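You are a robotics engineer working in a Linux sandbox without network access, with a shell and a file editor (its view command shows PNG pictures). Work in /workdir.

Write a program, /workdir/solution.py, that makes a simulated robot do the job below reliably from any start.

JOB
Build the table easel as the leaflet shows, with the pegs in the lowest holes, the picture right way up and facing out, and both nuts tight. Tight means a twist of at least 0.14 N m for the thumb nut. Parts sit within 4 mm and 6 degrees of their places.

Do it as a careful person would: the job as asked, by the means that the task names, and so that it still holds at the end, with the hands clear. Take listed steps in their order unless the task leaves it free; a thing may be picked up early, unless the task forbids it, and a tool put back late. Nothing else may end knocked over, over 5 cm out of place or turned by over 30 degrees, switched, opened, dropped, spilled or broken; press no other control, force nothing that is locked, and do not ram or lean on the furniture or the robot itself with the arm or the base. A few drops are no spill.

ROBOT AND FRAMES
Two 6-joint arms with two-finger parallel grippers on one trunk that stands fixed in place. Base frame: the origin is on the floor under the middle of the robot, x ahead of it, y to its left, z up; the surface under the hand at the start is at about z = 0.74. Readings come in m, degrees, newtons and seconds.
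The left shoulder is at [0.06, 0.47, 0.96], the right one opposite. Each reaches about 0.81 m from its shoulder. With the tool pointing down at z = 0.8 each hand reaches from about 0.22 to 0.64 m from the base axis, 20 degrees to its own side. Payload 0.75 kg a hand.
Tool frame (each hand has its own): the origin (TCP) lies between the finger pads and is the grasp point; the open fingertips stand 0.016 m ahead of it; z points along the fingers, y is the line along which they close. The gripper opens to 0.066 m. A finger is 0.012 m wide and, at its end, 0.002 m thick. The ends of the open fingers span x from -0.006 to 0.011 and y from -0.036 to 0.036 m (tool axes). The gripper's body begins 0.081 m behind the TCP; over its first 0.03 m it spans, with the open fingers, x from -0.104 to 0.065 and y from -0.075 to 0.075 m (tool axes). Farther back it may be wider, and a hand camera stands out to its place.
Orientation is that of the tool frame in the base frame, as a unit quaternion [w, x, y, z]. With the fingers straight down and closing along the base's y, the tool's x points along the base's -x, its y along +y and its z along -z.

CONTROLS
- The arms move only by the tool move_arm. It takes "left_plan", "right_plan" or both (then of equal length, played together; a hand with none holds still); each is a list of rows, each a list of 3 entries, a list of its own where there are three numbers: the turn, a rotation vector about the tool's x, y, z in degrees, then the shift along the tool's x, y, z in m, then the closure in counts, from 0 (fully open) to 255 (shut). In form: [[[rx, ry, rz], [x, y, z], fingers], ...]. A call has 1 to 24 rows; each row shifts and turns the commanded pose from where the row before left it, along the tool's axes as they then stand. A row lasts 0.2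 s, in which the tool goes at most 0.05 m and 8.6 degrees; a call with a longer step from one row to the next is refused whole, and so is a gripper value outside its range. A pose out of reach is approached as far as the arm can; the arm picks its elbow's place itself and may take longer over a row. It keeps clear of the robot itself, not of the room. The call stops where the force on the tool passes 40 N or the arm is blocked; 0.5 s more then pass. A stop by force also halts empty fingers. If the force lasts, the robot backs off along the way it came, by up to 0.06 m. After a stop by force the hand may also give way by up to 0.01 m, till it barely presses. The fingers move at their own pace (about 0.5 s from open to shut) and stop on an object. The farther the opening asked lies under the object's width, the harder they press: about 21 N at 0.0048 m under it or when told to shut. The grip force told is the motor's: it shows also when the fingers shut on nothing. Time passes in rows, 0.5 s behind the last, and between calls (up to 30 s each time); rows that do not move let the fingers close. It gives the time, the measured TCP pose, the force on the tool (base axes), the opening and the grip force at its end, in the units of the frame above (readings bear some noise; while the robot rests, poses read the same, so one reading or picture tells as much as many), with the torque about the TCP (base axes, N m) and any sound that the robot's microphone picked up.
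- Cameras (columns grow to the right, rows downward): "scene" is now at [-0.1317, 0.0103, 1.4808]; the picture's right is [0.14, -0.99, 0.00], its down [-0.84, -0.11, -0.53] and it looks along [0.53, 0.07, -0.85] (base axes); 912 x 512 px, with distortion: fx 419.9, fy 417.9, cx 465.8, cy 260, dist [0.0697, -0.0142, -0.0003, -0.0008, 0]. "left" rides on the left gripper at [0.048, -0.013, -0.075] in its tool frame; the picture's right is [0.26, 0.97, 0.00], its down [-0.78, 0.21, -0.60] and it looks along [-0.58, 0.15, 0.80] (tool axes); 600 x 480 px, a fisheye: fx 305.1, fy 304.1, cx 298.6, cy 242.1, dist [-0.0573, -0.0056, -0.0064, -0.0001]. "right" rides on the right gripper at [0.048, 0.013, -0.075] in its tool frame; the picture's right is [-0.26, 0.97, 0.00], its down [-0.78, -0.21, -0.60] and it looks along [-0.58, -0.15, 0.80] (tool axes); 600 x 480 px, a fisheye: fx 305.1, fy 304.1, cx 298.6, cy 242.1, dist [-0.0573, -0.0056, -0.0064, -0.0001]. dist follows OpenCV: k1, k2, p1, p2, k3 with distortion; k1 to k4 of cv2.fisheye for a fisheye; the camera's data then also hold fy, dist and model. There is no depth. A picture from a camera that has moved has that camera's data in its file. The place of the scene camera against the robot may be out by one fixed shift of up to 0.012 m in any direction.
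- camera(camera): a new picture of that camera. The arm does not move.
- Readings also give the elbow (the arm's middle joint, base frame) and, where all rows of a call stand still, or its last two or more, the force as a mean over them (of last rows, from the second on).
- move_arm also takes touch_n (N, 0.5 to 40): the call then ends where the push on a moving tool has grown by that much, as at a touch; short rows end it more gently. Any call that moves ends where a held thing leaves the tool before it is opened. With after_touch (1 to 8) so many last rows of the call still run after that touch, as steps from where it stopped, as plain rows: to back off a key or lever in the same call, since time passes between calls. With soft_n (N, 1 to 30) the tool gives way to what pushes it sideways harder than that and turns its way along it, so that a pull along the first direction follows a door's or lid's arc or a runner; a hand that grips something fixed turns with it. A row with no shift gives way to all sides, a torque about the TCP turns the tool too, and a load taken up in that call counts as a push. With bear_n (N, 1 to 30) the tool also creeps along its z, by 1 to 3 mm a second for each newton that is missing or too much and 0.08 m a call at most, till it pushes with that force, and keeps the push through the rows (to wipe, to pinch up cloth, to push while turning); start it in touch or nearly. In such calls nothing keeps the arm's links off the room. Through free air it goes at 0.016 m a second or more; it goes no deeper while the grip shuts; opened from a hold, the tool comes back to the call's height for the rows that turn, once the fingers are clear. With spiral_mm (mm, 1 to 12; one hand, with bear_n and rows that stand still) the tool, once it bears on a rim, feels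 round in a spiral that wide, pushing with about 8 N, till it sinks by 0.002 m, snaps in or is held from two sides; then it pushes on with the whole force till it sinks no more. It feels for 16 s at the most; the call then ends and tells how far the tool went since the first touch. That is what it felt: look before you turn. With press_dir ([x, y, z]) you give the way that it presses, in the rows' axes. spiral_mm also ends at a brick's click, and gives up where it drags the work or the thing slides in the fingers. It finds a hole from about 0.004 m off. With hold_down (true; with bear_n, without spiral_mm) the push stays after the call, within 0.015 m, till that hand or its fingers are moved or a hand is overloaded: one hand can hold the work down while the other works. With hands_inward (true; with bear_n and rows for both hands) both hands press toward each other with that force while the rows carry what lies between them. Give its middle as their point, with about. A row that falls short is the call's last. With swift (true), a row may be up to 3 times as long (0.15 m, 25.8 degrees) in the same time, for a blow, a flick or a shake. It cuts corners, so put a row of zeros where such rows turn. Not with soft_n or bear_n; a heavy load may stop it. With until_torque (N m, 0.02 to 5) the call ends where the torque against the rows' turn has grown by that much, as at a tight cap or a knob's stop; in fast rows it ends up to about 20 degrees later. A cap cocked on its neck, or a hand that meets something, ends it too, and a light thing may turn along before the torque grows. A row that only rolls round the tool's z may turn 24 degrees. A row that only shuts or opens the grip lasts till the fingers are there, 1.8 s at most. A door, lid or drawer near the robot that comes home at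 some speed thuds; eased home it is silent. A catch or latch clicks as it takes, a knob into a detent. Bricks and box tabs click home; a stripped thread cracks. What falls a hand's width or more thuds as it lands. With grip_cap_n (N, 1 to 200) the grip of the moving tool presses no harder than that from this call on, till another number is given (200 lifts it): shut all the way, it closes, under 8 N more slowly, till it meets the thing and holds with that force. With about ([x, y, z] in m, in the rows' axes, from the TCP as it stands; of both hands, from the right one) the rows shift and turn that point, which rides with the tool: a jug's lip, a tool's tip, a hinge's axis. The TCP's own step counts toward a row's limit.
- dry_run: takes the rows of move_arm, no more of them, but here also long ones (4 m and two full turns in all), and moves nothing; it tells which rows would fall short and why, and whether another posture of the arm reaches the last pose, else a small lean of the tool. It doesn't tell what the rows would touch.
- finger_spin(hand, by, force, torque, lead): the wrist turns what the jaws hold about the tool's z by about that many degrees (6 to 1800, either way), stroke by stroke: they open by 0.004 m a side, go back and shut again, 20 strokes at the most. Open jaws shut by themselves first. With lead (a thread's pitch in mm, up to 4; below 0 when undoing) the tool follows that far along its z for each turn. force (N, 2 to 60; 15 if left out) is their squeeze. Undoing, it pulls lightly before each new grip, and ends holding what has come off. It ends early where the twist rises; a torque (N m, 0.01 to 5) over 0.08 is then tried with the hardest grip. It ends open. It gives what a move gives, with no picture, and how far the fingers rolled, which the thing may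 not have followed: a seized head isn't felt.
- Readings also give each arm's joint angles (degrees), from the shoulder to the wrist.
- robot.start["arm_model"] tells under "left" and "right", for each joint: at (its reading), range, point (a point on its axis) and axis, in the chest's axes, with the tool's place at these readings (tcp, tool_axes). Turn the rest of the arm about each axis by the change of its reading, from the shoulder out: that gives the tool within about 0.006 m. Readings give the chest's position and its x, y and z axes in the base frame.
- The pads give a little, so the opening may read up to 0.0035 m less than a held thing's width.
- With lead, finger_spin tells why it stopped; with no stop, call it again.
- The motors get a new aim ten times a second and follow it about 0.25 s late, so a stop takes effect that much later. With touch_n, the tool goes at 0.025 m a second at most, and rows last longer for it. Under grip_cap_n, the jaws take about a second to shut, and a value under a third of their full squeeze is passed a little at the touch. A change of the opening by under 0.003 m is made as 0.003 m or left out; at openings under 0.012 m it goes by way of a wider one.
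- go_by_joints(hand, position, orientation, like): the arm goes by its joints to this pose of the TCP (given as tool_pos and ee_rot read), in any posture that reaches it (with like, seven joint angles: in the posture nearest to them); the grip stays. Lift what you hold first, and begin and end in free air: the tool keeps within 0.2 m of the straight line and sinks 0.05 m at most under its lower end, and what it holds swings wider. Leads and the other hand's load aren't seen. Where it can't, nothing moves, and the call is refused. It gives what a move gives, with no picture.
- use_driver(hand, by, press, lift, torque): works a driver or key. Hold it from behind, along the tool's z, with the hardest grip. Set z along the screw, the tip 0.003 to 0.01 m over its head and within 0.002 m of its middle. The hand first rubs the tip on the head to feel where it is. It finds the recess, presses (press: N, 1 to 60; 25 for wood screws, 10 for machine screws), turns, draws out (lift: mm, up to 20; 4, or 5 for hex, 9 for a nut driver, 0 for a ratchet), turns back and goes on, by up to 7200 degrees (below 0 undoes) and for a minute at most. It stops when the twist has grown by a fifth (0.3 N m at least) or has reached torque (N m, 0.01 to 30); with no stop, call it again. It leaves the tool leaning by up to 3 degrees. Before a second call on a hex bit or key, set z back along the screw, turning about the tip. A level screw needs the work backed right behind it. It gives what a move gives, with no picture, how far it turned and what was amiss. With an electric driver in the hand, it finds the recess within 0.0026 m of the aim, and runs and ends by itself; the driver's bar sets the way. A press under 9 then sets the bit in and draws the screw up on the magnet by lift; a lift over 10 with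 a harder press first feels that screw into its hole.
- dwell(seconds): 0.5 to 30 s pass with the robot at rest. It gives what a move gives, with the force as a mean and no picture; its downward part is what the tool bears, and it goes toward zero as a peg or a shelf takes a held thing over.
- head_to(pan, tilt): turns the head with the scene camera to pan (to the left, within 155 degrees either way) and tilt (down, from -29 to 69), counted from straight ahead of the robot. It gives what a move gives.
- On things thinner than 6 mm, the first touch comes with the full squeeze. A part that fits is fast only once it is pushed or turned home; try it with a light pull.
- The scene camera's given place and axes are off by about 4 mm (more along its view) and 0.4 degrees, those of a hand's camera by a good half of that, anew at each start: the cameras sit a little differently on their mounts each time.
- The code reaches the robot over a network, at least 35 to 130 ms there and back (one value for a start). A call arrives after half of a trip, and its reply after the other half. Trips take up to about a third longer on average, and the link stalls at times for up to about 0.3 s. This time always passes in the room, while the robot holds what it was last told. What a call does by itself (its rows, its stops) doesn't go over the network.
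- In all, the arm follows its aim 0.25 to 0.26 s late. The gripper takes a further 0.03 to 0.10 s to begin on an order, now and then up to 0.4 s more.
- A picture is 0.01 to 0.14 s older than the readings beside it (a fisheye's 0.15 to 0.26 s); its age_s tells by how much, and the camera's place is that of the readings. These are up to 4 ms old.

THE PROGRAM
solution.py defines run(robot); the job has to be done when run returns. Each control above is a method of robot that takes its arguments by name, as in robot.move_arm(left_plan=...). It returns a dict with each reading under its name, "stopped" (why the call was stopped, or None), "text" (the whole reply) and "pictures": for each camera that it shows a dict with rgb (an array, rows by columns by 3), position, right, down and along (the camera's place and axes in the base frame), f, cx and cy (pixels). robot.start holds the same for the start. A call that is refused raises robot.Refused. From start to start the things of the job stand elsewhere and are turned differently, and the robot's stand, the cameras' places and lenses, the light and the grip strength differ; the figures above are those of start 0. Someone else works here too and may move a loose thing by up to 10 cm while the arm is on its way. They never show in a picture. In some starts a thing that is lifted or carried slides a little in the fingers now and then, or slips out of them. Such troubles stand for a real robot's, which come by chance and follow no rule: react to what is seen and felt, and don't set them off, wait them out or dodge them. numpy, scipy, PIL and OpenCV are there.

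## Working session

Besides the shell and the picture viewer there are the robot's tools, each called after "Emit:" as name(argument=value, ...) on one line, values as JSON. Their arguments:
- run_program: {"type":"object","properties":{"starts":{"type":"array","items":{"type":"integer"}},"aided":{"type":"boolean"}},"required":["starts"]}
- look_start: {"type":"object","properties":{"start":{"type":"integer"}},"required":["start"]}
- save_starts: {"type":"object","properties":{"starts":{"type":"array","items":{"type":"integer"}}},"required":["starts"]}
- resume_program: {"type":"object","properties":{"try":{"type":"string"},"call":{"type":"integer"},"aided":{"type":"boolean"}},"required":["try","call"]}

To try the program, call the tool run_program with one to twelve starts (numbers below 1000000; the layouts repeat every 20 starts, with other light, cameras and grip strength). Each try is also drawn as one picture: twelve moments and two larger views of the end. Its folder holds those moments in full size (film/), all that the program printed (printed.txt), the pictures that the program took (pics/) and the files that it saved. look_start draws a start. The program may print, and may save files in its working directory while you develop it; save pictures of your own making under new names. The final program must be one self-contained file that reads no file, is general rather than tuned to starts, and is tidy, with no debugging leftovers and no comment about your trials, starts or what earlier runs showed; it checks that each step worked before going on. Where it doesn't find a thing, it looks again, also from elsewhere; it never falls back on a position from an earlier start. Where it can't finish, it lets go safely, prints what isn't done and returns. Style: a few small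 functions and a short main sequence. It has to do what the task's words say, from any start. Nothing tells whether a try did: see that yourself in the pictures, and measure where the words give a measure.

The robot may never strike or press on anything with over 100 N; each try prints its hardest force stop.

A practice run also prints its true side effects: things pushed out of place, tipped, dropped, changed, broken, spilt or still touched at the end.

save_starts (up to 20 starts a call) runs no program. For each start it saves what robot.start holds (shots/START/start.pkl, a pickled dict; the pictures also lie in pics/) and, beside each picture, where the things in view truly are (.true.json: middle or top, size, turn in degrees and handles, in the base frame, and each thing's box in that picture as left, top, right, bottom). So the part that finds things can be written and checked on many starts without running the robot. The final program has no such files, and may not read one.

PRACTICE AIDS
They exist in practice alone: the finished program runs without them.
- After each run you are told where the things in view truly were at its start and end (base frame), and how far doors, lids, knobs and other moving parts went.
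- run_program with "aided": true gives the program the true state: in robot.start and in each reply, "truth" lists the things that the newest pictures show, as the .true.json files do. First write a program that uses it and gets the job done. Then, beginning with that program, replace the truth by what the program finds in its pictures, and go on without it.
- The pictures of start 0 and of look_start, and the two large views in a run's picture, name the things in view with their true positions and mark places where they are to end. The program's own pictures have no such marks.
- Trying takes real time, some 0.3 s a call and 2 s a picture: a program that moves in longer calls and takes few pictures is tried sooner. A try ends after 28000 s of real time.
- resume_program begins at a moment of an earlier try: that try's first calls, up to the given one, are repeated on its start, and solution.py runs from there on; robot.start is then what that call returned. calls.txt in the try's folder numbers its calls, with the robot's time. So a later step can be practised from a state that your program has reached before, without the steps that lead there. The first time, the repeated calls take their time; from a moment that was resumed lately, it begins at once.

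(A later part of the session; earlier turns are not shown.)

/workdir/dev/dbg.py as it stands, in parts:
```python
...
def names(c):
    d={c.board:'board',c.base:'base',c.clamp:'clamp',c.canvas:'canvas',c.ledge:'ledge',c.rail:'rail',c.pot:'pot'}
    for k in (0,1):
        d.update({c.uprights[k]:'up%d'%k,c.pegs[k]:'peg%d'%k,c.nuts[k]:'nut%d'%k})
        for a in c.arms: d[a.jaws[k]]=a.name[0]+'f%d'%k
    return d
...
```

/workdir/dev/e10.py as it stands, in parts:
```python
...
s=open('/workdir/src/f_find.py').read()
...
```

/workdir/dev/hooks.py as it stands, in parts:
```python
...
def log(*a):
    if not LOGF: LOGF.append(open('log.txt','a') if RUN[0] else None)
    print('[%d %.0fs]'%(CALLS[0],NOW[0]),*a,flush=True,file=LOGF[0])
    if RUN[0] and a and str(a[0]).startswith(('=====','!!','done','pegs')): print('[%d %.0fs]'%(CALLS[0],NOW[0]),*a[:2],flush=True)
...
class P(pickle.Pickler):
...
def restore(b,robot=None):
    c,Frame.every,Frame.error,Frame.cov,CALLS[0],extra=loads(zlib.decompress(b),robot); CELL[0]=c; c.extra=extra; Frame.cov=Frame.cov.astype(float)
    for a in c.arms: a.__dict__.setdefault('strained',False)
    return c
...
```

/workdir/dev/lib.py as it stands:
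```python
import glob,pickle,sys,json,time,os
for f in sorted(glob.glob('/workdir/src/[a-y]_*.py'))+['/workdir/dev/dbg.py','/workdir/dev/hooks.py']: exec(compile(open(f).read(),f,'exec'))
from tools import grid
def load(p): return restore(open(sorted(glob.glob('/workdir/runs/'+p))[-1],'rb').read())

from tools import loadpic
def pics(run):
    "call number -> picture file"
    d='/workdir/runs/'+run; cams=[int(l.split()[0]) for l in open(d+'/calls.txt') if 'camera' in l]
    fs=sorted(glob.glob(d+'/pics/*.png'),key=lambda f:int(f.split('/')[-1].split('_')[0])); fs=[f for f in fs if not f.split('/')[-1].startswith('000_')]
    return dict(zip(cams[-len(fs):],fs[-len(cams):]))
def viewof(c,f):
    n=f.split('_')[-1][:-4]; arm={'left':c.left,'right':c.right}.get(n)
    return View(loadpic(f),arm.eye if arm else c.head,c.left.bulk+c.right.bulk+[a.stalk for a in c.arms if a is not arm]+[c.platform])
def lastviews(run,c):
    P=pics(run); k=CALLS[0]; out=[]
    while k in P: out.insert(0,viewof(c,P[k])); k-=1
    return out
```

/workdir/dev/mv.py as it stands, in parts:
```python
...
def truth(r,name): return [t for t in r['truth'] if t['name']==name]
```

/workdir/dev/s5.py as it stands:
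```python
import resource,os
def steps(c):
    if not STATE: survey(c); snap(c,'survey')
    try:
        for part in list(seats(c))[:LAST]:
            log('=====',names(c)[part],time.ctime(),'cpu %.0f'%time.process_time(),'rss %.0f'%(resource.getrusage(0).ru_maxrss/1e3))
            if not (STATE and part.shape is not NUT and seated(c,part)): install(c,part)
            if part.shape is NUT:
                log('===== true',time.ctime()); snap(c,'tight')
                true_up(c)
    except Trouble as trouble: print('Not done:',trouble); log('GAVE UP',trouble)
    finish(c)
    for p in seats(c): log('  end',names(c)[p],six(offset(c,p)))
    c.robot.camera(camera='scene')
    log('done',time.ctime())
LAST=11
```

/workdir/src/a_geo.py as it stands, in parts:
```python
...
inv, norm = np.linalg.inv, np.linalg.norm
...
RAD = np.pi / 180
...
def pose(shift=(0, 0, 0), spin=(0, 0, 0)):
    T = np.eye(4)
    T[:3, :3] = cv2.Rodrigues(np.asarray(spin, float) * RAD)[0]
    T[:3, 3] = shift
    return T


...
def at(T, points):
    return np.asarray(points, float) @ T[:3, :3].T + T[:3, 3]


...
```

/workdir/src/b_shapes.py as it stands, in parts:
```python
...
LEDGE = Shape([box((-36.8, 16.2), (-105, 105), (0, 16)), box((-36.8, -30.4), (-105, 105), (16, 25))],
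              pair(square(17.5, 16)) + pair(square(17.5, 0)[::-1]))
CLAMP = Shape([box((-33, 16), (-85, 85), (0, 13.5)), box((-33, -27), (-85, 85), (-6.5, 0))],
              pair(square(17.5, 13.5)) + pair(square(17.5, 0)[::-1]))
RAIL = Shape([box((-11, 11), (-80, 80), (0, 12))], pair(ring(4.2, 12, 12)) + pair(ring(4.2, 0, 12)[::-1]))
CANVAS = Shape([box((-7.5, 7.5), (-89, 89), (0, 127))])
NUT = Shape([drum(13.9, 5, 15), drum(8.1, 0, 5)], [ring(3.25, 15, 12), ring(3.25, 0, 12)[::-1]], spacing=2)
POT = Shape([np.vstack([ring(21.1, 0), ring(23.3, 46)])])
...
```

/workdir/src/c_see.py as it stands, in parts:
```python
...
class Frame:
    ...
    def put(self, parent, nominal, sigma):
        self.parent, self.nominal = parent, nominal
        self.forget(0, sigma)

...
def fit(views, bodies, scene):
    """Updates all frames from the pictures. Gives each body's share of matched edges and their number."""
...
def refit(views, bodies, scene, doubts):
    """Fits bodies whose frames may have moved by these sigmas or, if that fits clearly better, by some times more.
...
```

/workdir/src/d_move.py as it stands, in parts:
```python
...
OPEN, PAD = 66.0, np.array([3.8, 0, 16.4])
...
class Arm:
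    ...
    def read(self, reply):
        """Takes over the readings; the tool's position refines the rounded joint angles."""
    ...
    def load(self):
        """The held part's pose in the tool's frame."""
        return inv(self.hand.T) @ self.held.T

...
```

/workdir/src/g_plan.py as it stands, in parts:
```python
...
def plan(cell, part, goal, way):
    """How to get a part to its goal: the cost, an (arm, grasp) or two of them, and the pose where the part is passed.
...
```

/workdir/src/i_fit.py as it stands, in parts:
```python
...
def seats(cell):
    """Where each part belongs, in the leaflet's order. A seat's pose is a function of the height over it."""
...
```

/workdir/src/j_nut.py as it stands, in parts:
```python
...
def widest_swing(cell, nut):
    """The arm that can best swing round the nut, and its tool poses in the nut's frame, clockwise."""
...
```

```bash
cd /workdir; cat dev/dbg.py; cat dev/dry.py; cat dev/lk.py dev/z18.py; cat layouts.txt | head -60
```

```text
import pickle, time, base64, zlib
np.set_printoptions(precision=2,suppress=True,linewidth=220)
def reset(): Frame.every,Frame.error,Frame.cov=[],np.zeros(0),np.zeros((0,0))
def overlay(view,bodies,scene,s=2,crop=None):
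    im=cv2.resize(np.ascontiguousarray(view.picture['rgb'][:,:,::-1]),None,fx=s,fy=s,interpolation=cv2.INTER_CUBIC)
    for b,k in view.edges(bodies,scene).items():
        px,n,_,_=view.predict(b,k); m,c=view.nearest_edges(px,n,2); lit=m*0+1
        for u,ok,l in zip(px,(abs(m)<1)&(c>0),lit): cv2.circle(im,tuple(int(x) for x in np.round(((u+.5)*s-.5)*4)),3,(255,60,0) if ok else (0,0,255) if l else (0,200,0),-1,cv2.LINE_AA,2)
    return im[::-1,::-1] if view.picture.get('model')=='fisheye' else im
def names(c):
    d={c.board:'board',c.base:'base',c.clamp:'clamp',c.canvas:'canvas',c.ledge:'ledge',c.rail:'rail',c.pot:'pot'}
    for k in (0,1):
        d.update({c.uprights[k]:'up%d'%k,c.pegs[k]:'peg%d'%k,c.nuts[k]:'nut%d'%k})
        for a in c.arms: d[a.jaws[k]]=a.name[0]+'f%d'%k
    return d
def tell(c,r): n=names(c); return ' '.join('%s %.2f/%d'%(n[b],*v) for b,v in r.items() if v[1])
def six(T): return np.r_[T[:3,3],spin_of(T)]
def sigma(f): return np.sqrt(np.diag(Frame.cov)[f.slot])
"kinematic dry run from a survey snapshot: dry.py RUN"
exec(open("lib.py").read())
import inspect,traceback
class Fake:
    class Refused(Exception): pass
    def __init__(s,c):
        s.c=c; s.aim={a.name:chain(a.mount,a.q)[-1] for a in c.arms}; s.w={a.name:a.width for a in c.arms}; s.t=0; s.tq=np.zeros(3); s.last=None
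    def reply(s):
        r={'stopped':None,'text':'','t':s.t}
        for a in s.c.arms:
            q=inverse(inv(a.mount)@s.aim[a.name]); 
            if q is None: q=a.q
            q=q-a.lead(q,np.zeros(6))+a.trim[0]
            r[a.name+'_joint angles']=list(np.insert(q*np.where([1,0,0,1,0,1],-a.side,1),2,0)); r[a.name+'_tool_pos']=chain(a.mount,q)[-1][:3,3]/1000
            r[a.name+'_grip_width']=s.w[a.name]/1000; r[a.name+'_wrist_torque']=s.tq.copy(); r[a.name+'_contact_force']=[0,0,0]
        s.last=r; NOW[0]=s.t; CALLS[0]+=1
        return r
    def move_arm(s,left_plan=None,right_plan=None,**k):
        n='left' if left_plan else 'right'; rows=left_plan or right_plan; assert len(rows)<=24
        st={f.function:f.frame.f_locals for f in inspect.stack(0)}
        for sp,sh,cl in rows:
            assert norm(sp)<=8.6 and norm(sh)<=0.05
            s.aim[n]=s.aim[n]@pose(np.multiply(sh,1000),sp)
        s.t+=0.2*len(rows)+0.6
        if 'grip' in st:
            s.t+=0.6
            if cl<255: s.w[n]=66*(1-cl/255); s.tq=np.zeros(3)
            elif 'pick' in st: s.w[n]=st['pick']['grasp'].width-1.5
            elif 'regrip' in st: s.w[n]=26
            elif 'enter' not in st: s.w[n]=0
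        elif 'stroke' in st and 'regrip' not in st and 'follow' in st:
            nut=st['stroke']['nut']; h=offset(s.c,nut)[2,3]; nut.nominal=nut.nominal@pose(-Z*min(h,len(st['follow']['poses'])*7.5/360))
            if h<0.01: s.w[n]+=0.7
        return s.reply()
    def dwell(s,seconds): s.t+=seconds; return s.reply()
    def go_by_joints(s,hand,position,orientation,like):
        w,x,y,z=orientation; s.aim[hand]=pose(np.multiply(position,1000),Rotation.from_quat([x,y,z,w]).as_rotvec()/RAD); return s.reply()
    def camera(s,camera): s.t+=0.1; return {'pictures':s.c.lenses}
def fit(views,bodies,scene): return {b:(0.9,100) for b in bodies}
def snap(*a): pass
def meadow(*a): return 0.3
sys.argv.append('')
c=load(sys.argv[1]+'/snap_*_survey.pkl'); c.taken_from=[]; c.homes={}; c.robot=Fake(c); c.note(c.robot.reply())
for a in c.arms: a.anchor()
Arm.lead=lambda s,q,way: np.zeros(6)
for a in c.arms: a.trim*=0; a.anchor()
STATE=None; survey=lambda c:None
shove0=shove
def shove(cell,part,spot,way,beyond):
    shove0(cell,part,spot,way,beyond); DONE.append(part)
    if part is cell.canvas: part.nominal=inv(part.parent.T)@seats(cell)[part].pose(0)@inv(part.offset)
DONE=[]
gauge0=gauge
def gauge(cell,peg):
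    gauge0(cell,peg); peg.nominal=inv(peg.parent.T)@seats(cell)[peg].pose(0)@inv(peg.offset)
    if not DONE: cell.canvas.nominal=cell.canvas.nominal@pose(Y*2*(1 if int(sys.argv[1].split('start')[1])%2 else -1))
    return 0 if peg in DONE else 5
exec(open('s5.py').read())
t0=time.time(); steps(c); print('cpu',time.time()-t0)
import cv2,sys,numpy as np
from tools import grid
run=sys.argv[1]; s=float(sys.argv[2])
ims=[]
for k in map(int,sys.argv[3:]):
    im=cv2.imread('/workdir/runs/%s/look_%04d.jpg'%(run,k))
    for j in range(im.shape[1]//900):
        i=cv2.resize(im[:,j*900:j*900+900],None,fx=s,fy=s,interpolation=cv2.INTER_AREA); cv2.putText(i,str(k),(4,20),0,.7,(0,255,0),2); ims.append(i)
cv2.imwrite('/workdir/v/a.png',grid(ims,max(1,int(1850/ims[0].shape[1]))))
import pickle,sys,numpy as np,re,glob
def go(run):
    T=pickle.load(open('/workdir/runs/%s/truth.pkl'%run,'rb')); marks=[(int(m[1]),m[2]) for m in re.finditer(r'\[(\d+) \d+s\] (?:===== )(\w+)',open('/workdir/runs/%s/log.txt'%run).read())]
    out={0:[],'L':[],'C':[],'K':[],'U':[]}
    for call,t,cam,th in T:
        ups=sorted([x for x in th if x['name']=='easel upright' and x['centre'][2]>0.88],key=lambda x:x['centre'][1])
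        if len(ups)<2: continue
        a,b=(np.array(u['centre'][:2]) for u in ups); y=(b-a)/np.linalg.norm(b-a); x=np.array([y[1],-y[0]])
        out['U'].append((call,ups[0]['tilt'],ups[1]['tilt']))
        for p in th:
            c=np.array(p['centre'][:2])
            if p['name']=='ledge peg' and p['centre'][2]>0.81:
                k=int(np.linalg.norm(c-b)<np.linalg.norm(c-a)); d=c-(a,b)[k]
                if abs(d@y)<0.006 and k==0: out[k].append((call,-(d@x)*1000-15))
            for key,nm in (('L','canvas ledge'),('C','flower canvas'),('K','canvas clamp bar')):
                if p['name']==nm and p['centre'][2]>0.81: d=c-(a+b)/2; out[key].append((call,d@x*1000,d@y*1000,p['tilt'],p['centre'][2]*1000))
    print(run)
    for (c0,n),(c1,_) in zip(marks,marks[1:]+[(99999,'')]):
        if n in ('pot','up0','up1','peg0','peg1','ledge','canvas'): continue
        g=np.linspace(c0,min(c1,T[-1][0]),5 if 'nut' in n else 3)
        for lo,hi in zip(g,g[1:]):
            s='  %-7s'%n
            for k in out:
                o=np.array(out[k]); m=o[(o[:,0]>=lo)&(o[:,0]<hi)] if len(o) else []
                s+=' | %s '%k+(' '.join('%6.1f'%v for v in np.median(m[:,1:],0)*0.5+m[:,1:].mean(0)*.5) if len(m) else ' '*(7*(o.shape[1]-1)-1))
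            print(s)
for r in sys.argv[1:]: go(r)
== 0 [0.339, 0.05, 0.764] -90.0 [0.8, 0.32, 0.049]
   blue dipper pot    [0.106, 0.276, 0.772] 108.0 0 [0.047, 0.046, 0.046] 
   blue tray          [0.26, -0.185, 0.752] -90.0 0 [0.1, 0.13, 0.025] 
   canvas clamp bar   [-0.012, -0.265, 0.762] -90.0 0 [0.17, 0.049, 0.02] 
   canvas ledge       [-0.096, -0.265, 0.761] -90.0 0 [0.21, 0.053, 0.025] 
   easel base         [0.03, 0.0, 0.776] -90.0 0 [0.22, 0.23, 0.054] 
   easel head rail    [0.03, -0.285, 0.76] 92.0 90 [0.16, 0.022, 0.012] 
   easel leaflet      [0.29, 0.271, 0.873] -95.0 0 [0.42, 0.193, 0.265] 
   easel upright      [-0.011, 0.165, 0.769] -90.0 90 [0.016, 0.016, 0.272] 
   easel upright      [-0.011, 0.215, 0.769] -90.0 90 [0.016, 0.016, 0.272] 
   flower canvas      [0.125, -0.265, 0.812] -90.0 0 [0.178, 0.015, 0.127] 
   ledge peg          [0.039, 0.287, 0.777] -90.0 94 [0.016, 0.016, 0.043] 
   ledge peg          [0.039, 0.343, 0.777] -90.0 94 [0.016, 0.016, 0.043] 
   thumb nut          [-0.024, 0.269, 0.756] 177.0 0 [0.028, 0.028, 0.015] 
   thumb nut          [-0.014, 0.364, 0.756] 87.0 0 [0.028, 0.028, 0.015] 
== 1 [0.389, -0.05, 0.764] -90.0 [0.8, 0.32, 0.049]
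   blue dipper pot    [0.105, 0.397, 0.772] -179.0 0 [0.047, 0.046, 0.046] 
   blue tray          [0.26, -0.185, 0.752] -90.0 0 [0.1, 0.13, 0.025] 
   canvas clamp bar   [-0.012, -0.265, 0.762] -90.0 0 [0.17, 0.049, 0.02] 
   canvas ledge       [-0.096, -0.265, 0.761] -90.0 0 [0.21, 0.053, 0.025] 
   easel base         [0.03, 0.0, 0.776] -90.0 0 [0.22, 0.23, 0.054] 
   easel head rail    [0.06, -0.265, 0.764] -90.0 0 [0.16, 0.022, 0.012] 
   easel leaflet      [0.293, 0.295, 0.873] -95.0 0 [0.42, 0.193, 0.265] 
   easel upright      [-0.011, 0.165, 0.769] -90.0 90 [0.016, 0.016, 0.272] 
   easel upright      [-0.011, 0.215, 0.769] -90.0 90 [0.016, 0.016, 0.272] 
   flower canvas      [0.125, -0.265, 0.812] -90.0 0 [0.178, 0.015, 0.127] 
   ledge peg          [0.039, 0.287, 0.777] -90.0 94 [0.016, 0.016, 0.043] 
   ledge peg          [0.039, 0.343, 0.777] -90.0 94 [0.016, 0.016, 0.043] 
   thumb nut          [-0.12, 0.299, 0.756] 131.0 0 [0.028, 0.028, 0.015] 
   thumb nut          [-0.044, 0.364, 0.756] -112.0 0 [0.028, 0.028, 0.015] 
== 2 [0.339, -0.05, 0.764] -90.0 [0.8, 0.32, 0.049]
   blue dipper pot    [0.128, 0.351, 0.772] 24.0 0 [0.047, 0.046, 0.046] 
   blue tray          [0.26, -0.185, 0.752] -90.0 0 [0.1, 0.13, 0.025] 
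   canvas clamp bar   [-0.012, -0.265, 0.762] -90.0 0 [0.17, 0.049, 0.02] 
   canvas ledge       [-0.096, -0.265, 0.761] -90.0 0 [0.21, 0.053, 0.025] 
   easel base         [0.03, 0.0, 0.776] -90.0 0 [0.22, 0.23, 0.054] 
   easel head rail    [0.06, -0.265, 0.764] -90.0 0 [0.16, 0.022, 0.012] 
   easel upright      [-0.011, 0.165, 0.769] -90.0 90 [0.016, 0.016, 0.272] 
   easel upright      [-0.011, 0.215, 0.769] -90.0 90 [0.016, 0.016, 0.272] 
   flower canvas      [0.125, -0.265, 0.812] -90.0 0 [0.178, 0.015, 0.127] 
   ledge peg          [0.039, 0.287, 0.777] -90.0 94 [0.016, 0.016, 0.043] 
   ledge peg          [0.039, 0.343, 0.777] -90.0 94 [0.016, 0.016, 0.043] 
   thumb nut          [-0.028, 0.275, 0.756] 127.0 0 [0.028, 0.028, 0.015] 
   thumb nut          [-0.013, 0.352, 0.756] 162.0 0 [0.028, 0.028, 0.015] 
== 3 [0.439, -0.05, 0.764] -90.0 [0.8, 0.32, 0.049]
   blue dipper pot    [-0.004, 0.417, 0.768] -60.0 16 [0.047, 0.046, 0.046] 
   canvas clamp bar   [-0.012, -0.265, 0.762] -90.0 0 [0.17, 0.049, 0.02] 
   canvas ledge       [-0.127, -0.263, 0.761] 93.0 0 [0.21, 0.053, 0.025] 
   easel base         [0.03, 0.0, 0.776] -90.0 0 [0.22, 0.23, 0.054] 
   easel head rail    [0.06, -0.265, 0.764] -90.0 0 [0.16, 0.022, 0.012] 
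   easel upright      [-0.011, 0.165, 0.769] -90.0 90 [0.016, 0.016, 0.272] 
   easel upright      [-0.011, 0.215, 0.769] -90.0 90 [0.016, 0.016, 0.272] 
   flower canvas      [0.125, -0.265, 0.812] -90.0 0 [0.178, 0.015, 0.127] 
   ledge peg          [0.039, 0.287, 0.777] -90.0 94 [0.016, 0.016, 0.043] 
   ledge peg          [0.039, 0.343, 0.777] -90.0 94 [0.016, 0.016, 0.043] 
   thumb nut          [-0.128, 0.309, 0.756] 78.0 0 [0.028, 0.028, 0.015] 
   thumb nut          [-0.081, 0.41, 0.751] 43.0 42 [0.028, 0.028, 0.015] 
== 4 [0.439, 0.0, 0.764] -90.0 [0.8, 0.32, 0.049]
   blue dipper pot    [0.116, 0.362, 0.772] 139.0 0 [0.047, 0.046, 0.046] 
   blue tray          [0.26, -0.185, 0.752] -90.0 0 [0.1, 0.13, 0.025] 
```

```bash
cd /workdir/dev; export OMP_NUM_THREADS=1; cat > z29.py <<'E'
"things that moved on the board before their turn"
import pickle,sys,numpy as np,re,glob,os
order={'blue dipper pot':['pot'],'easel upright':['up0','up1'],'ledge peg':['peg0','peg1'],'canvas ledge':['ledge'],'flower canvas':['canvas'],'canvas clamp bar':['clamp'],'easel head rail':['rail'],'thumb nut':['nut0','nut1']}
for d in sorted(glob.glob('/workdir/runs/*/truth.pkl')):
    run=d.split('/')[-2]
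    if run<'020': continue
    T=pickle.load(open(d,'rb'))
    if not T or not os.path.exists(os.path.dirname(d)+'/log.txt'): continue
    marks=[(int(m[1]),m[2]) for m in re.finditer(r'\[(\d+) \d+s\] (?:===== )(\w+)',open(os.path.dirname(d)+'/log.txt').read())]
    seen={}
    out=[]
    for call,t,cam,th in T:
        stage=([n for c,n in marks if c<call] or ['survey'])[-1]
        for p in th:
            c=np.array(p['centre'])*1000; L=seen.setdefault(p['name'],[])
            if L and min(np.linalg.norm(c-o) for o,_ in L)<12: 
                k=int(np.argmin([np.linalg.norm(c-o) for o,_ in L])); L[k]=(c,call); continue
            n=len(order.get(p['name'],[0]))
            if len(L)>=n and c[2]<800+20*(p['name']=='flower canvas') and stage not in order.get(p['name'],[]):
                out.append('%s@%d(%s) %s from %s'%(p['name'],call,stage,c.round(),[(o.round().tolist(),k) for o,k in L[:n]]))
            L.append((c,call))
    print(run,marks[-1:]); [print('     ',o) for o in out[:6]]
E
python z29.py
```

```text
026_start0 [(1048, 'nut1')]
      easel base@1437(nut1) [375.  61. 776.] from [([370.0, 50.0, 776.0], 1413)]
026_start1 [(1241, 'nut1')]
      blue dipper pot@576(canvas) [376. -48. 779.] from [([494.0, 347.0, 772.0], 82)]
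      easel base@576(canvas) [456. -47. 776.] from [([430.0, -52.0, 776.0], 569)]
      blue dipper pot@584(canvas) [399. -46. 779.] from [([494.0, 347.0, 772.0], 82)]
      easel base@584(canvas) [478. -43. 776.] from [([430.0, -52.0, 776.0], 569)]
      blue dipper pot@1659(nut1) [393. -34. 779.] from [([494.0, 347.0, 772.0], 82)]
026_start13 [(1174, 'nut1')]
026_start14 [(1249, 'nut1')]
026_start15 [(314, 'peg0')]
      canvas ledge@627(peg0) [ 320. -347.  761.] from [([323.0, -368.0, 761.0], 619)]
      flower canvas@627(peg0) [ 560. -294.  812.] from [([564.0, -315.0, 812.0], 619)]
      canvas clamp bar@627(peg0) [ 424. -294.  762.] from [([428.0, -315.0, 762.0], 619)]
      easel head rail@627(peg0) [ 495. -294.  764.] from [([499.0, -315.0, 764.0], 619)]
      blue dipper pot@627(peg0) [388. -30. 779.] from [([503.0, 364.0, 769.0], 103)]
      thumb nut@627(peg0) [435. 254. 756.] from [([436.0, 232.0, 756.0], 619), ([373.0, 364.0, 753.0], 619)]
026_start17 [(1118, 'nut1')]
026_start2 [(1117, 'nut1')]
026_start3 [(395, 'peg1')]
026_start5 [(1250, 'nut1')]
      blue dipper pot@491(ledge) [460. -64. 779.] from [([563.0, 367.0, 768.0], 88)]
      easel base@491(ledge) [540. -58. 776.] from [([529.0, -53.0, 776.0], 476)]
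      blue dipper pot@500(ledge) [471. -78. 779.] from [([563.0, 367.0, 768.0], 88)]
      easel base@500(ledge) [551. -66. 776.] from [([529.0, -53.0, 776.0], 476)]
026_start7 [(1162, 'nut1')]
027_start0 []
028_start0 []
029_start0 []
030_start10 [(1424, 'true')]
030_start11 [(426, 'ledge')]
030_start12 [(1898, 'true')]
      blue dipper pot@1387(nut0) [463.  19. 779.] from [([574.0, 393.0, 772.0], 76)]
      easel base@1387(nut0) [543.   8. 776.] from [([530.0, -4.0, 776.0], 1364)]
030_start16 [(1867, 'true')]
      blue dipper pot@1938(true) [467. -51. 779.] from [([553.0, 344.0, 772.0], 82)]
      easel base@1938(true) [547. -41. 776.] from [([530.0, -49.0, 776.0], 1919)]
      ledge peg@2063(true) [534. -92. 770.] from [([528.0, 293.0, 776.0], 366), ([528.0, 237.0, 777.0], 290)]
030_start18 [(1663, 'true')]
030_start19 [(2144, 'true')]
      blue dipper pot@1104(nut0) [278.   4. 779.] from [([235.0, 355.0, 772.0], 76)]
      easel base@1115(nut0) [359.   1. 776.] from [([374.0, 0.0, 776.0], 1076)]
      blue dipper pot@1267(nut0) [250.  27. 779.] from [([235.0, 355.0, 772.0], 76)]
      easel base@1279(nut0) [330.  16. 776.] from [([374.0, 0.0, 776.0], 1076)]
030_start4 [(296, 'peg0')]
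      canvas ledge@578(peg0) [ 396. -456.  761.] from [([343.0, -265.0, 761.0], 566)]
      flower canvas@578(peg0) [ 620. -433.  812.] from [([564.0, -265.0, 812.0], 566)]
      canvas clamp bar@578(peg0) [ 481. -447.  762.] from [([427.0, -265.0, 762.0], 566)]
      easel head rail@578(peg0) [ 553. -441.  764.] from [([499.0, -265.0, 764.0], 566)]
      blue dipper pot@578(peg0) [ 423. -188.  779.] from [([555.0, 362.0, 772.0], 81)]
      thumb nut@578(peg0) [429.  89. 756.] from [([421.0, 281.0, 756.0], 566), ([399.0, 387.0, 756.0], 566)]
030_start6 [(281, 'peg0')]
030_start8 [(259, 'peg0')]
030_start9 [(1903, 'true')]
      ledge peg@1975(true) [500. -69. 757.] from [([528.0, 293.0, 776.0], 382), ([528.0, 237.0, 777.0], 310)]
031_start20 [(420, 'ledge')]
      canvas clamp bar@265(peg0) [ 304. -155.  761.] from [([327.0, -215.0, 762.0], 255)]
031_start21 [(1508, 'true')]
031_start22 [(1774, 'true')]
      thumb nut@492(peg1) [252. 265. 756.] from [([311.0, 225.0, 756.0], 492), ([327.0, 302.0, 756.0], 484)]
031_start23 [(1843, 'true')]
031_start25 [(1995, 'true')]
031_start27 [(1793, 'true')]
031_start28 [(1518, 'true')]
031_start31 [(1966, 'true')]
031_start33 [(687, 'ledge')]
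      blue dipper pot@755(ledge) [463. -69. 779.] from [([603.0, 327.0, 772.0], 86)]
031_start34 [(591, 'clamp')]
031_start35 [(1814, 'true')]
      blue dipper pot@382(peg0) [373. -41. 779.] from [([503.0, 364.0, 769.0], 98)]
      easel base@382(peg0) [452. -46. 776.] from [([470.0, -50.0, 776.0], 376)]
031_start37 [(1641, 'true')]
```

```bash
cd /workdir; awk '{n=substr($1,2)+0; if (n>=687 && n<=790) print}' runs/031_start33/log.txt | cut -c1-200; grep -n "robot's body" runs/031_start28/log.txt | cut -c1-300 | head
```

```text
[687 1105s] look ['l', 'r'] base 0.86 pot+peg0 0.86 up0 0.94 up1 0.93 peg1 0.80
[687 1105s] final 1.0 [0.59 1.26 0.  ] [ 3.09 -2.29  0.21] base [40.18 -2.34  0.17 -0.03  0.07  0.19]
[687 1105s] ===== ledge Mon Dec 28 15:09:36 2026 cpu 243 rss 295
[687 1105s] plan ledge 30.4 [('right', array([-10.,   1.,   6.]), array([ 0. ,  0.3, -1. ])), ('left', array([-10.,  87.,   8.]), array([ 0. , -1. , -0.3]))]
[696 1141s] look ['r'] ledge 0.94
[699 1145s] look ['r'] ledge 0.97
[709 1156s] look ['r'] ledge 0.94
[721 1181s] look ['l', 'r'] ledge 0.81
[725 1185s] look ['l', 'r'] ledge 0.81
[733 1195s] look ['l'] ledge 0.71
[748 1238s] look ['l', 'r'] base 0.60 easel 0.60 up0 0.63 up1 0.80 ledge 0.74
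[748 1238s]    seen 195.8 [-9.6   2.83] [10.86 -0.15 -1.7 ] base [42.71 -4.17 -0.1 ]
[756 1246s] look ['l', 'r'] base 0.60 easel 0.60 up0 0.58 up1 0.57 ledge 0.79
[756 1246s]    seen 187.8 [-0.91  6.04] [6.69 0.55 1.3 ] base [43.44 -6.67 -1.48]
[762 1254s]    at 202.4 [0.17 0.61]
[763 1255s]    fk 194.7 [0.03 0.59]
[766 1256s] look ['l', 'r'] base 0.76 easel 0.60 up0 0.29 up1 0.36 ledge 0.86
[766 1256s]    seen 183.5 [-18.76  -5.82] [4.22 0.28 0.33] base [62.66  1.57 -2.33]
[766 1256s] in mount: it pushes the easel along h 183.5
[767 1261s] TROUBLE it pushes the easel along
[781 1283s] look ['l', 'r'] ledge 0.88
[784 1293s] TROUBLE no grasp serves
161:[418 745s] !! None ["right hand out of reach, approached as far as the arm can: row 5 (row 5: the arm would meet the robot's body; short by 0.004 m and 0.0 degrees)"]
166:[446 815s] !! None ["right hand out of reach, approached as far as the arm can: row 4 (row 4: the arm would meet the robot's body; short by 0.004 m and 0.0 degrees)"]
177:[509 968s] !! None ["right hand out of reach, approached as far as the arm can: row 5 (row 5: the arm would meet the robot's body; short by 0.007 m and 0.0 degrees)"]
183:[540 1038s] !! None ["right hand out of reach, approached as far as the arm can: row 3 (row 3: the arm would meet the robot's body; short by 0.006 m and 0.0 degrees)"]
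```

```bash
cd /workdir/dev; export OMP_NUM_THREADS=1; python lk.py 031_start33 0.68 725 733 748 756 766; python - <<'E'
import pickle,numpy as np
T=pickle.load(open('/workdir/runs/031_start33/truth.pkl','rb'))
for call,t,cam,th in T:
    if 700<call<790:
        print(call,cam,[(p['name'][-6:],np.round(np.array(p['centre'])*1000).tolist(),p.get('tilt'),p.get('turn',p.get('yaw'))) for p in th if p['name'] in('canvas ledge','easel base','easel upright')])
print(th[0])
E
```

```text
709 right [('pright', [561.0, -112.0, 897.0], 9, -90.0), ('pright', [561.0, 9.0, 897.0], 9, 90.0), (' ledge', [394.0, -314.0, 802.0], 0, -89.0), ('l base', [529.0, -52.0, 776.0], 0, -90.0)]
720 left [('pright', [561.0, -112.0, 897.0], 9, -90.0), ('pright', [561.0, 9.0, 897.0], 9, 90.0), (' ledge', [404.0, 15.0, 910.0], 70, -42.0), ('l base', [529.0, -52.0, 776.0], 0, -90.0)]
721 right [('pright', [561.0, -112.0, 897.0], 9, -90.0), ('pright', [561.0, 9.0, 897.0], 9, 90.0), (' ledge', [404.0, 15.0, 910.0], 70, -42.0), ('l base', [529.0, -52.0, 776.0], 0, -90.0)]
724 left [('pright', [561.0, -112.0, 897.0], 9, -90.0), ('pright', [561.0, 9.0, 897.0], 9, 90.0), (' ledge', [404.0, 15.0, 910.0], 70, -42.0), ('l base', [529.0, -52.0, 776.0], 0, -90.0)]
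725 right [('pright', [561.0, -112.0, 897.0], 9, -90.0), ('pright', [561.0, 9.0, 897.0], 9, 90.0), (' ledge', [404.0, 15.0, 910.0], 70, -42.0), ('l base', [529.0, -52.0, 776.0], 0, -90.0)]
733 left [('pright', [561.0, -112.0, 897.0], 9, -90.0), ('pright', [561.0, 9.0, 897.0], 9, 90.0), (' ledge', [404.0, 15.0, 910.0], 70, -42.0), ('l base', [529.0, -52.0, 776.0], 0, -90.0)]
747 left [('pright', [570.0, -112.0, 897.0], 9, -87.0), ('pright', [565.0, 6.0, 897.0], 9, 93.0), (' ledge', [566.0, -49.0, 1046.0], 14, -94.0), ('l base', [536.0, -55.0, 776.0], 0, -87.0)]
748 right [('pright', [570.0, -112.0, 897.0], 9, -87.0), ('pright', [565.0, 6.0, 897.0], 9, 93.0), (' ledge', [566.0, -49.0, 1046.0], 14, -94.0), ('l base', [536.0, -55.0, 776.0], 0, -87.0)]
755 left [('pright', [581.0, -117.0, 897.0], 9, -84.0), ('pright', [568.0, 3.0, 897.0], 9, 96.0), (' ledge', [575.0, -48.0, 1036.0], 12, -92.0), ('l base', [543.0, -61.0, 776.0], 0, -84.0)]
756 right [('pright', [581.0, -117.0, 897.0], 9, -84.0), ('pright', [568.0, 3.0, 897.0], 9, 96.0), (' ledge', [575.0, -48.0, 1036.0], 12, -92.0), ('l base', [543.0, -61.0, 776.0], 0, -84.0)]
765 left [('pright', [581.0, -119.0, 897.0], 9, -84.0), ('pright', [568.0, 2.0, 897.0], 9, 96.0), (' ledge', [576.0, -52.0, 1035.0], 10, -93.0), ('l base', [543.0, -61.0, 776.0], 0, -84.0)]
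766 right [('pright', [581.0, -119.0, 897.0], 9, -84.0), ('pright', [568.0, 2.0, 897.0], 9, 96.0), (' ledge', [576.0, -52.0, 1035.0], 10, -93.0), ('l base', [543.0, -61.0, 776.0], 0, -84.0)]
773 scene [('pright', [581.0, -119.0, 897.0], 9, -84.0), ('pright', [568.0, 1.0, 897.0], 9, 96.0), (' ledge', [578.0, -52.0, 1045.0], 14, -94.0), ('l base', [543.0, -61.0, 776.0], 0, -84.0)]
780 left [('pright', [581.0, -119.0, 897.0], 9, -84.0), ('pright', [568.0, 1.0, 897.0], 9, 96.0), (' ledge', [578.0, -52.0, 1044.0], 14, -94.0), ('l base', [543.0, -61.0, 776.0], 0, -84.0)]
781 right [('pright', [581.0, -119.0, 897.0], 9, -84.0), ('pright', [568.0, 1.0, 897.0], 9, 96.0), (' ledge', [578.0, -52.0, 1044.0], 14, -94.0), ('l base', [543.0, -61.0, 776.0], 0, -84.0)]
787 scene [('pright', [581.0, -119.0, 897.0], 9, -84.0), ('pright', [568.0, 1.0, 897.0], 9, 96.0), (' ledge', [578.0, -53.0, 1043.0], 14, -94.0), ('l base', [543.0, -61.0, 776.0], 0, -84.0)]
{'name': 'easel upright', 'centre': [0.581, -0.117, 0.897], 'size': [0.016, 0.016, 0.272], 'yaw': -84.0, 'tilt': 9, 'foot_top_z': [0.762, 1.033]}
```

View /workdir/v/a.png

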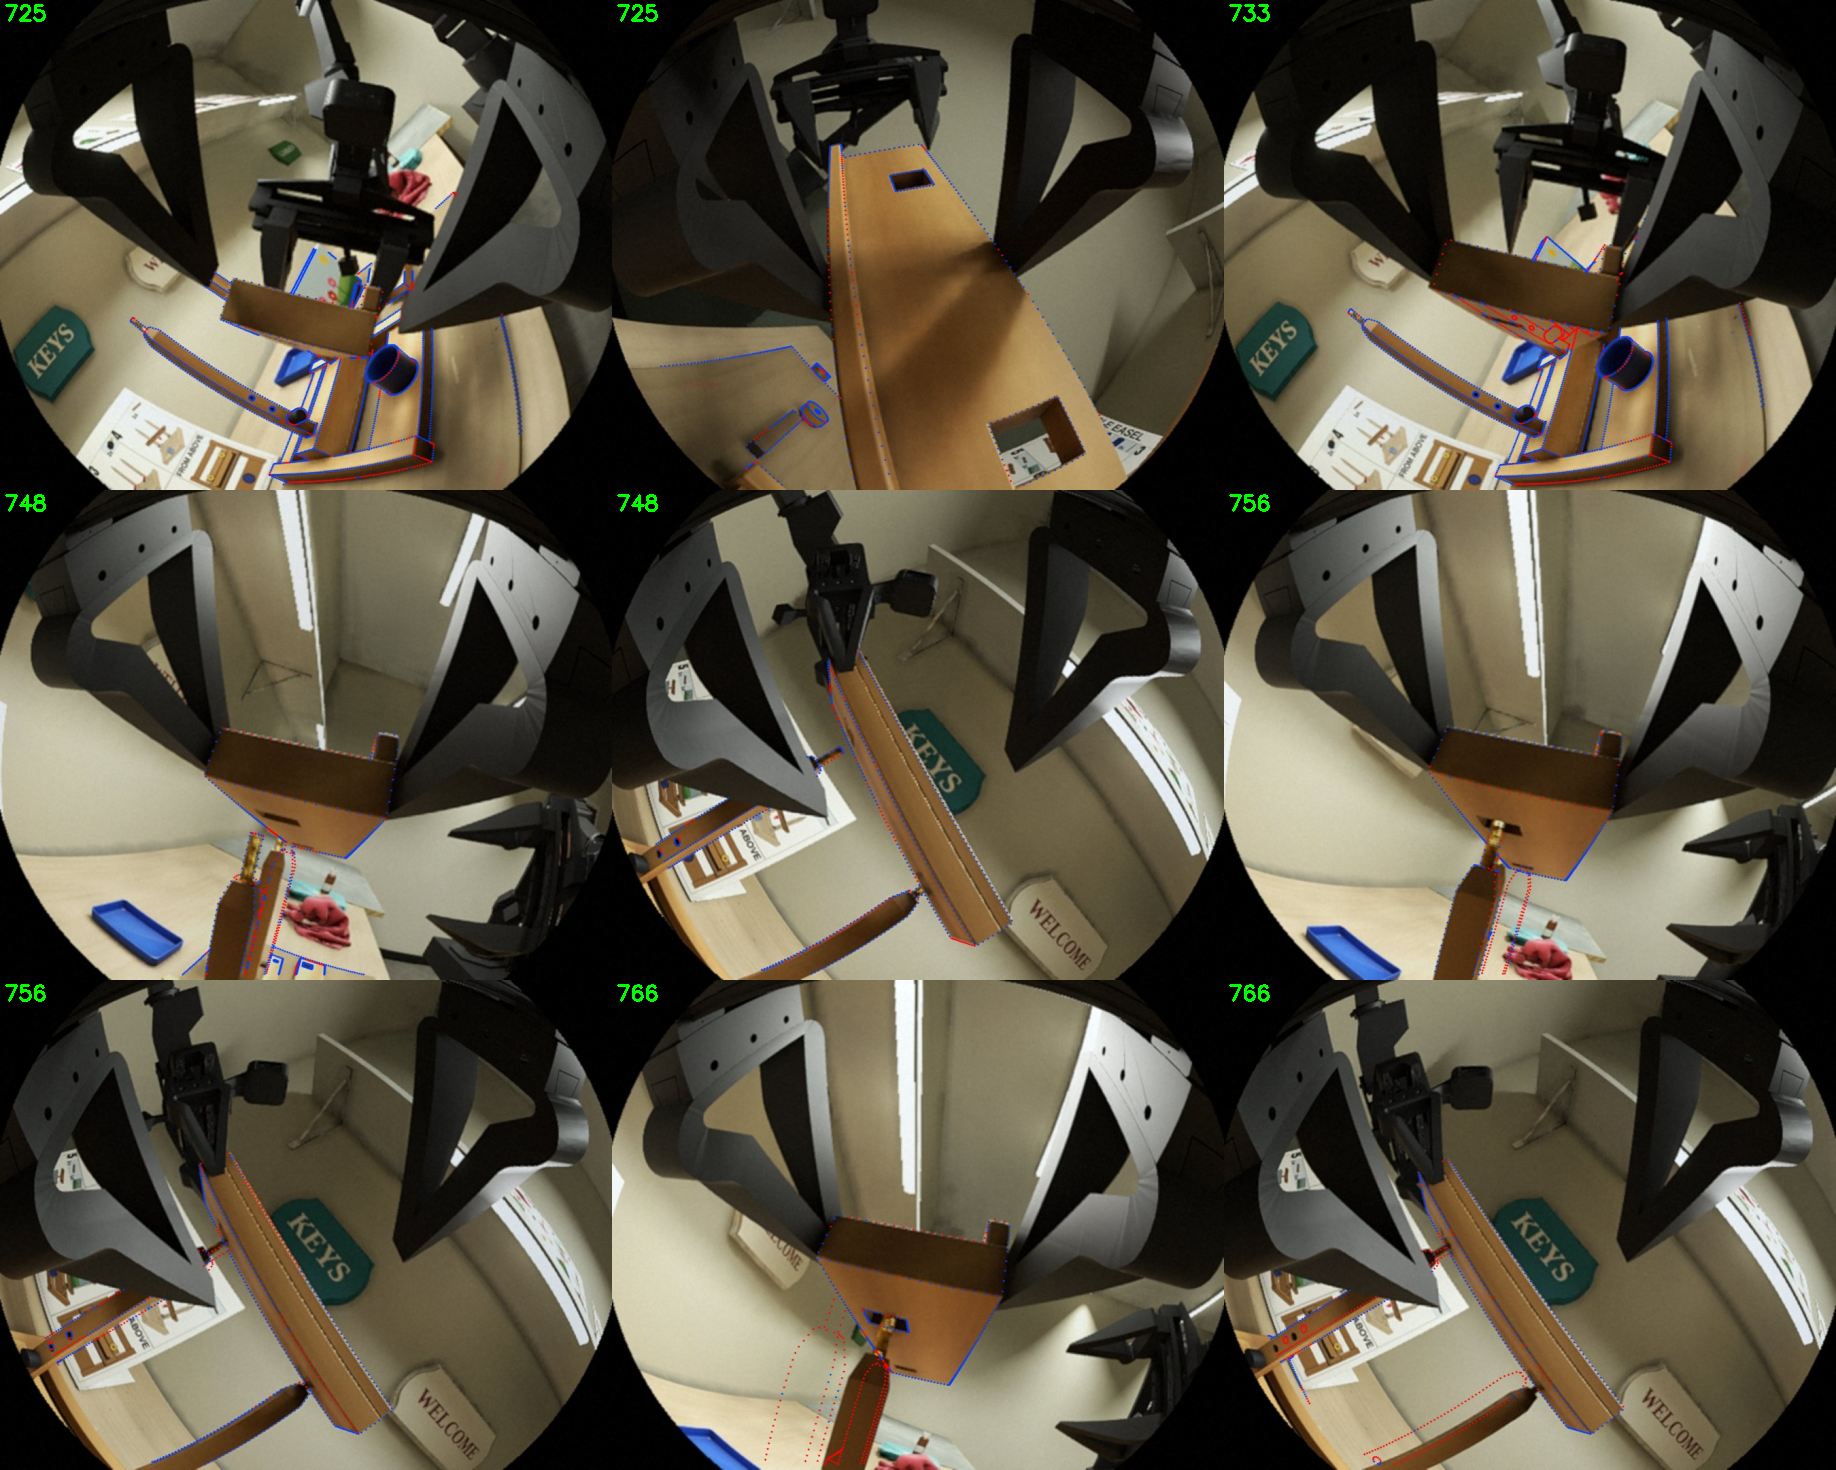

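```bash
cd /workdir/dev; export OMP_NUM_THREADS=1; cat > z30.py <<'E'
"plan costs against the base's place"
exec(open("lib.py").read())
def go(run,dx,dy):
    c=load(run+'/snap_*_survey.pkl'); c.base.nominal=pose((dx,dy,0))@c.base.nominal
    out=[]
    for part,seat in seats(c).items():
        goal=seat.pose(0)
        if part.shape is not POT or 1:
            try:
                cost,legs,_=plan(c,part,goal,goal[:3,2]*(seat.entry+15))
                out.append('%s %.0f%s'%(names(c)[part],cost,''.join(a.name[0] for a,_ in legs))+('(%d)'%at(legs[-1][1].T,PAD)[1] if part.shape in(LEDGE,CLAMP,RAIL,CANVAS) else ''))
            except Trouble: out.append(names(c)[part]+' none')
        part.put(seat.bearer,inv(seat.bearer.T)@goal,0)
        if part.shape is NUT:
            try: a,s=widest_swing(c,part); out.append('[%s %d lean %d]'%(a.name[0],7.5*(len(s)-1),np.arccos(-s[0][2,2])/RAD))
            except Trouble: out.append('[none]')
    print(run,dx,dy,c.base.T[:2,3].round(),' '.join(out),flush=True)
run=sys.argv[1]
for a in sys.argv[2:]: go(run,*map(float,a.split(',')))
E
(python z30.py 031_start33 10,0 -10,0 -30,0 -25,25 > /tmp/a.txt &  python z30.py 031_start28 0,0 20,0 40,0 > /tmp/b.txt; wait); cat /tmp/a.txt /tmp/b.txt
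```

```text
031_start33 10.0 0.0 [529. -56.] pot 10l up0 24lr up1 11l peg0 23l peg1 12l ledge 30rl(87) canvas 20r(-76) clamp 29rl(72) rail 28rl(67) nut0 29lr [r 97 lean 59] nut1 17l [l 67 lean 65]
031_start33 -10.0 0.0 [509. -56.] pot 10l up0 24lr up1 11l peg0 17l peg1 12l ledge 28rl(72) canvas 19r(-76) clamp 26r(-27) rail 27rl(67) nut0 27lr [r 90 lean 48] nut1 16l [l 75 lean 65]
031_start33 -30.0 0.0 [489. -56.] pot 10l up0 24lr up1 11l peg0 17l peg1 12l ledge 28rl(72) canvas 19r(-76) clamp 18r(-27) rail 22r(-25) nut0 25lr [r 105 lean 48] nut1 15l [l 75 lean 59]
031_start33 -25.0 25.0 [494. -31.] pot 10l up0 25lr up1 10l peg0 15l peg1 12l ledge 27rl(87) canvas 19r(-76) clamp 24r(-42) rail 26rl(53) nut0 26lr [r 97 lean 53] nut1 14l [l 90 lean 59]
031_start28 0.0 0.0 [374.   6.] pot 9l up0 11l up1 9l peg0 24l peg1 12l ledge 30rl(72) canvas 15r(-76) clamp 15r(-27) rail 11r(-2) nut0 15l [r 150 lean 42] nut1 12l [l 127 lean 29]
031_start28 20.0 0.0 [394.   6.] pot 9l up0 11l up1 9l peg0 24l peg1 12l ledge 29rl(27) canvas 15r(-76) clamp 15r(-27) rail 12r(-2) nut0 15l [r 127 lean 36] nut1 13l [l 127 lean 36]
031_start28 40.0 0.0 [414.   6.] pot 9l up0 11l up1 9l peg0 25l peg1 12l ledge 29rl(27) canvas 15r(-76) clamp 15r(-27) rail 13r(-2) nut0 16l [r 127 lean 42] nut1 13l [l 120 lean 42]
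```

```bash
cd /workdir/dev; export OMP_NUM_THREADS=1; cat > z31.py <<'E'
"shares of the loose things in ordinary looks"
exec(open("lib.py").read())
run=sys.argv[1]; P=pics(run); rows=[]
for f in sorted(glob.glob('/workdir/runs/%s/pre_*.pkl'%run))[:int(sys.argv[2])]:
    c=restore(open(f,'rb').read()); k=CALLS[0]; arms,groups=c.extra
    try: views=[viewof(c,P[k+1+j]) for j in range(len(arms))]
    except KeyError: continue
    for b,d in groups: refit(views,b,c.scene,d)
    r=fit(views,[b for b in c.scene if not any(b in g for g,_ in groups)],c.scene)
    n=names(c)
    rows.append((k,{n[b]:(*v,min(norm(at(b.T,b.shape.middle)-w.T[:3,3]) for w in views)) for b,v in r.items() if v[1] and b.parent is c.board}))
pickle.dump(rows,open('/tmp/sh_%s.pkl'%run,'wb'))
E
time (python z31.py 031_start20 130 & python z31.py 031_start22 200; wait)
python - <<'E'
import pickle,numpy as np
for run in ('031_start20','031_start22'):
    rows=pickle.load(open('/tmp/sh_%s.pkl'%run,'rb'))
    print(run)
    for name in sorted({k for _,r in rows for k in r}):
        print(' ',name,' '.join('%d:%.0f/%d'%(k,100*r[name][0],r[name][1]) for k,r in rows if name in r and r[name][0]<0.55 and r[name][1]>=15)[:900],'| total',sum(name in r for _,r in rows))
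E
```

```text
031_start20
  base 91:20/25 98:52/88 143:44/105 202:38/86 205:43/47 268:42/85 278:44/66 | total 34
  canvas  | total 57
  clamp 289:39/338 294:29/336 302:31/331 306:34/330 310:27/340 314:36/322 318:35/319 322:33/305 326:29/231 330:44/95 334:30/44 338:27/26 342:27/26 346:35/26 351:30/276 383:41/382 387:36/349 397:34/325 401:28/313 405:29/258 409:31/168 413:31/166 418:35/377 429:8/95 433:10/67 452:14/519 461:13/210 467:18/154 486:31/478 498:11/94 501:9/69 520:6/222 530:13/61 533:20/56 552:22/517 561:10/105 566:11/73 585:20/484 595:11/83 599:7/57 618:32/347 627:7/88 631:6/65 651:26/437 662:8/66 665:6/49 | total 76
  ledge 387:51/108 | total 23
  nut0 467:48/81 520:43/56 | total 42
  nut1 58:50/117 64:55/117 | total 61
  peg0 161:55/42 167:52/42 175:55/42 183:52/42 187:48/42 192:52/42 236:54/63 240:54/54 253:55/44 | total 40
  peg1 86:52/23 | total 60
  pot  | total 8
  rail  | total 63
  up0  | total 22
  up1  | total 32
031_start22
  base 252:46/99 277:25/40 534:46/56 | total 57
  canvas  | total 69
  clamp 306:53/15 | total 63
  ledge 312:52/62 322:53/70 335:54/56 502:23/47 | total 29
  nut0 56:51/113 75:48/83 79:54/118 502:21/178 513:18/102 516:11/102 534:11/214 543:15/102 546:19/102 552:20/95 600:16/116 609:34/86 612:13/75 618:11/84 770:23/31 782:0/41 821:18/57 850:48/23 874:23/26 | total 64
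  nut1 113:46/26 122:46/26 126:50/26 131:54/26 583:53/17 612:43/96 618:44/96 | total 90
  peg0 25:34/44 75:48/44 144:55/44 152:54/52 162:49/49 177:50/44 188:24/37 194:38/40 204:39/38 215:29/35 223:29/34 227:33/36 231:46/37 235:36/56 240:32/62 249:32/44 252:24/37 260:55/44 283:27/52 288:20/49 296:16/45 306:23/30 312:27/30 318:24/29 322:24/29 326:21/29 331:24/29 335:24/29 339:38/29 343:17/29 347:31/29 351:36/28 356:14/28 | total 55
  peg1 25:33/42 162:45/49 249:55/44 283:10/20 296:42/26 306:20/20 312:44/18 318:39/18 322:47/17 326:33/18 331:39/18 335:47/17 339:35/17 343:47/17 347:41/17 351:35/17 356:47/17 366:30/40 371:35/40 378:35/17 | total 70
  pot  | total 6
  rail 296:0/41 | total 79
  up0  | total 22
  up1  | total 37
real	3m20.851s
user	4m39.510s
sys	0m1.641s
```

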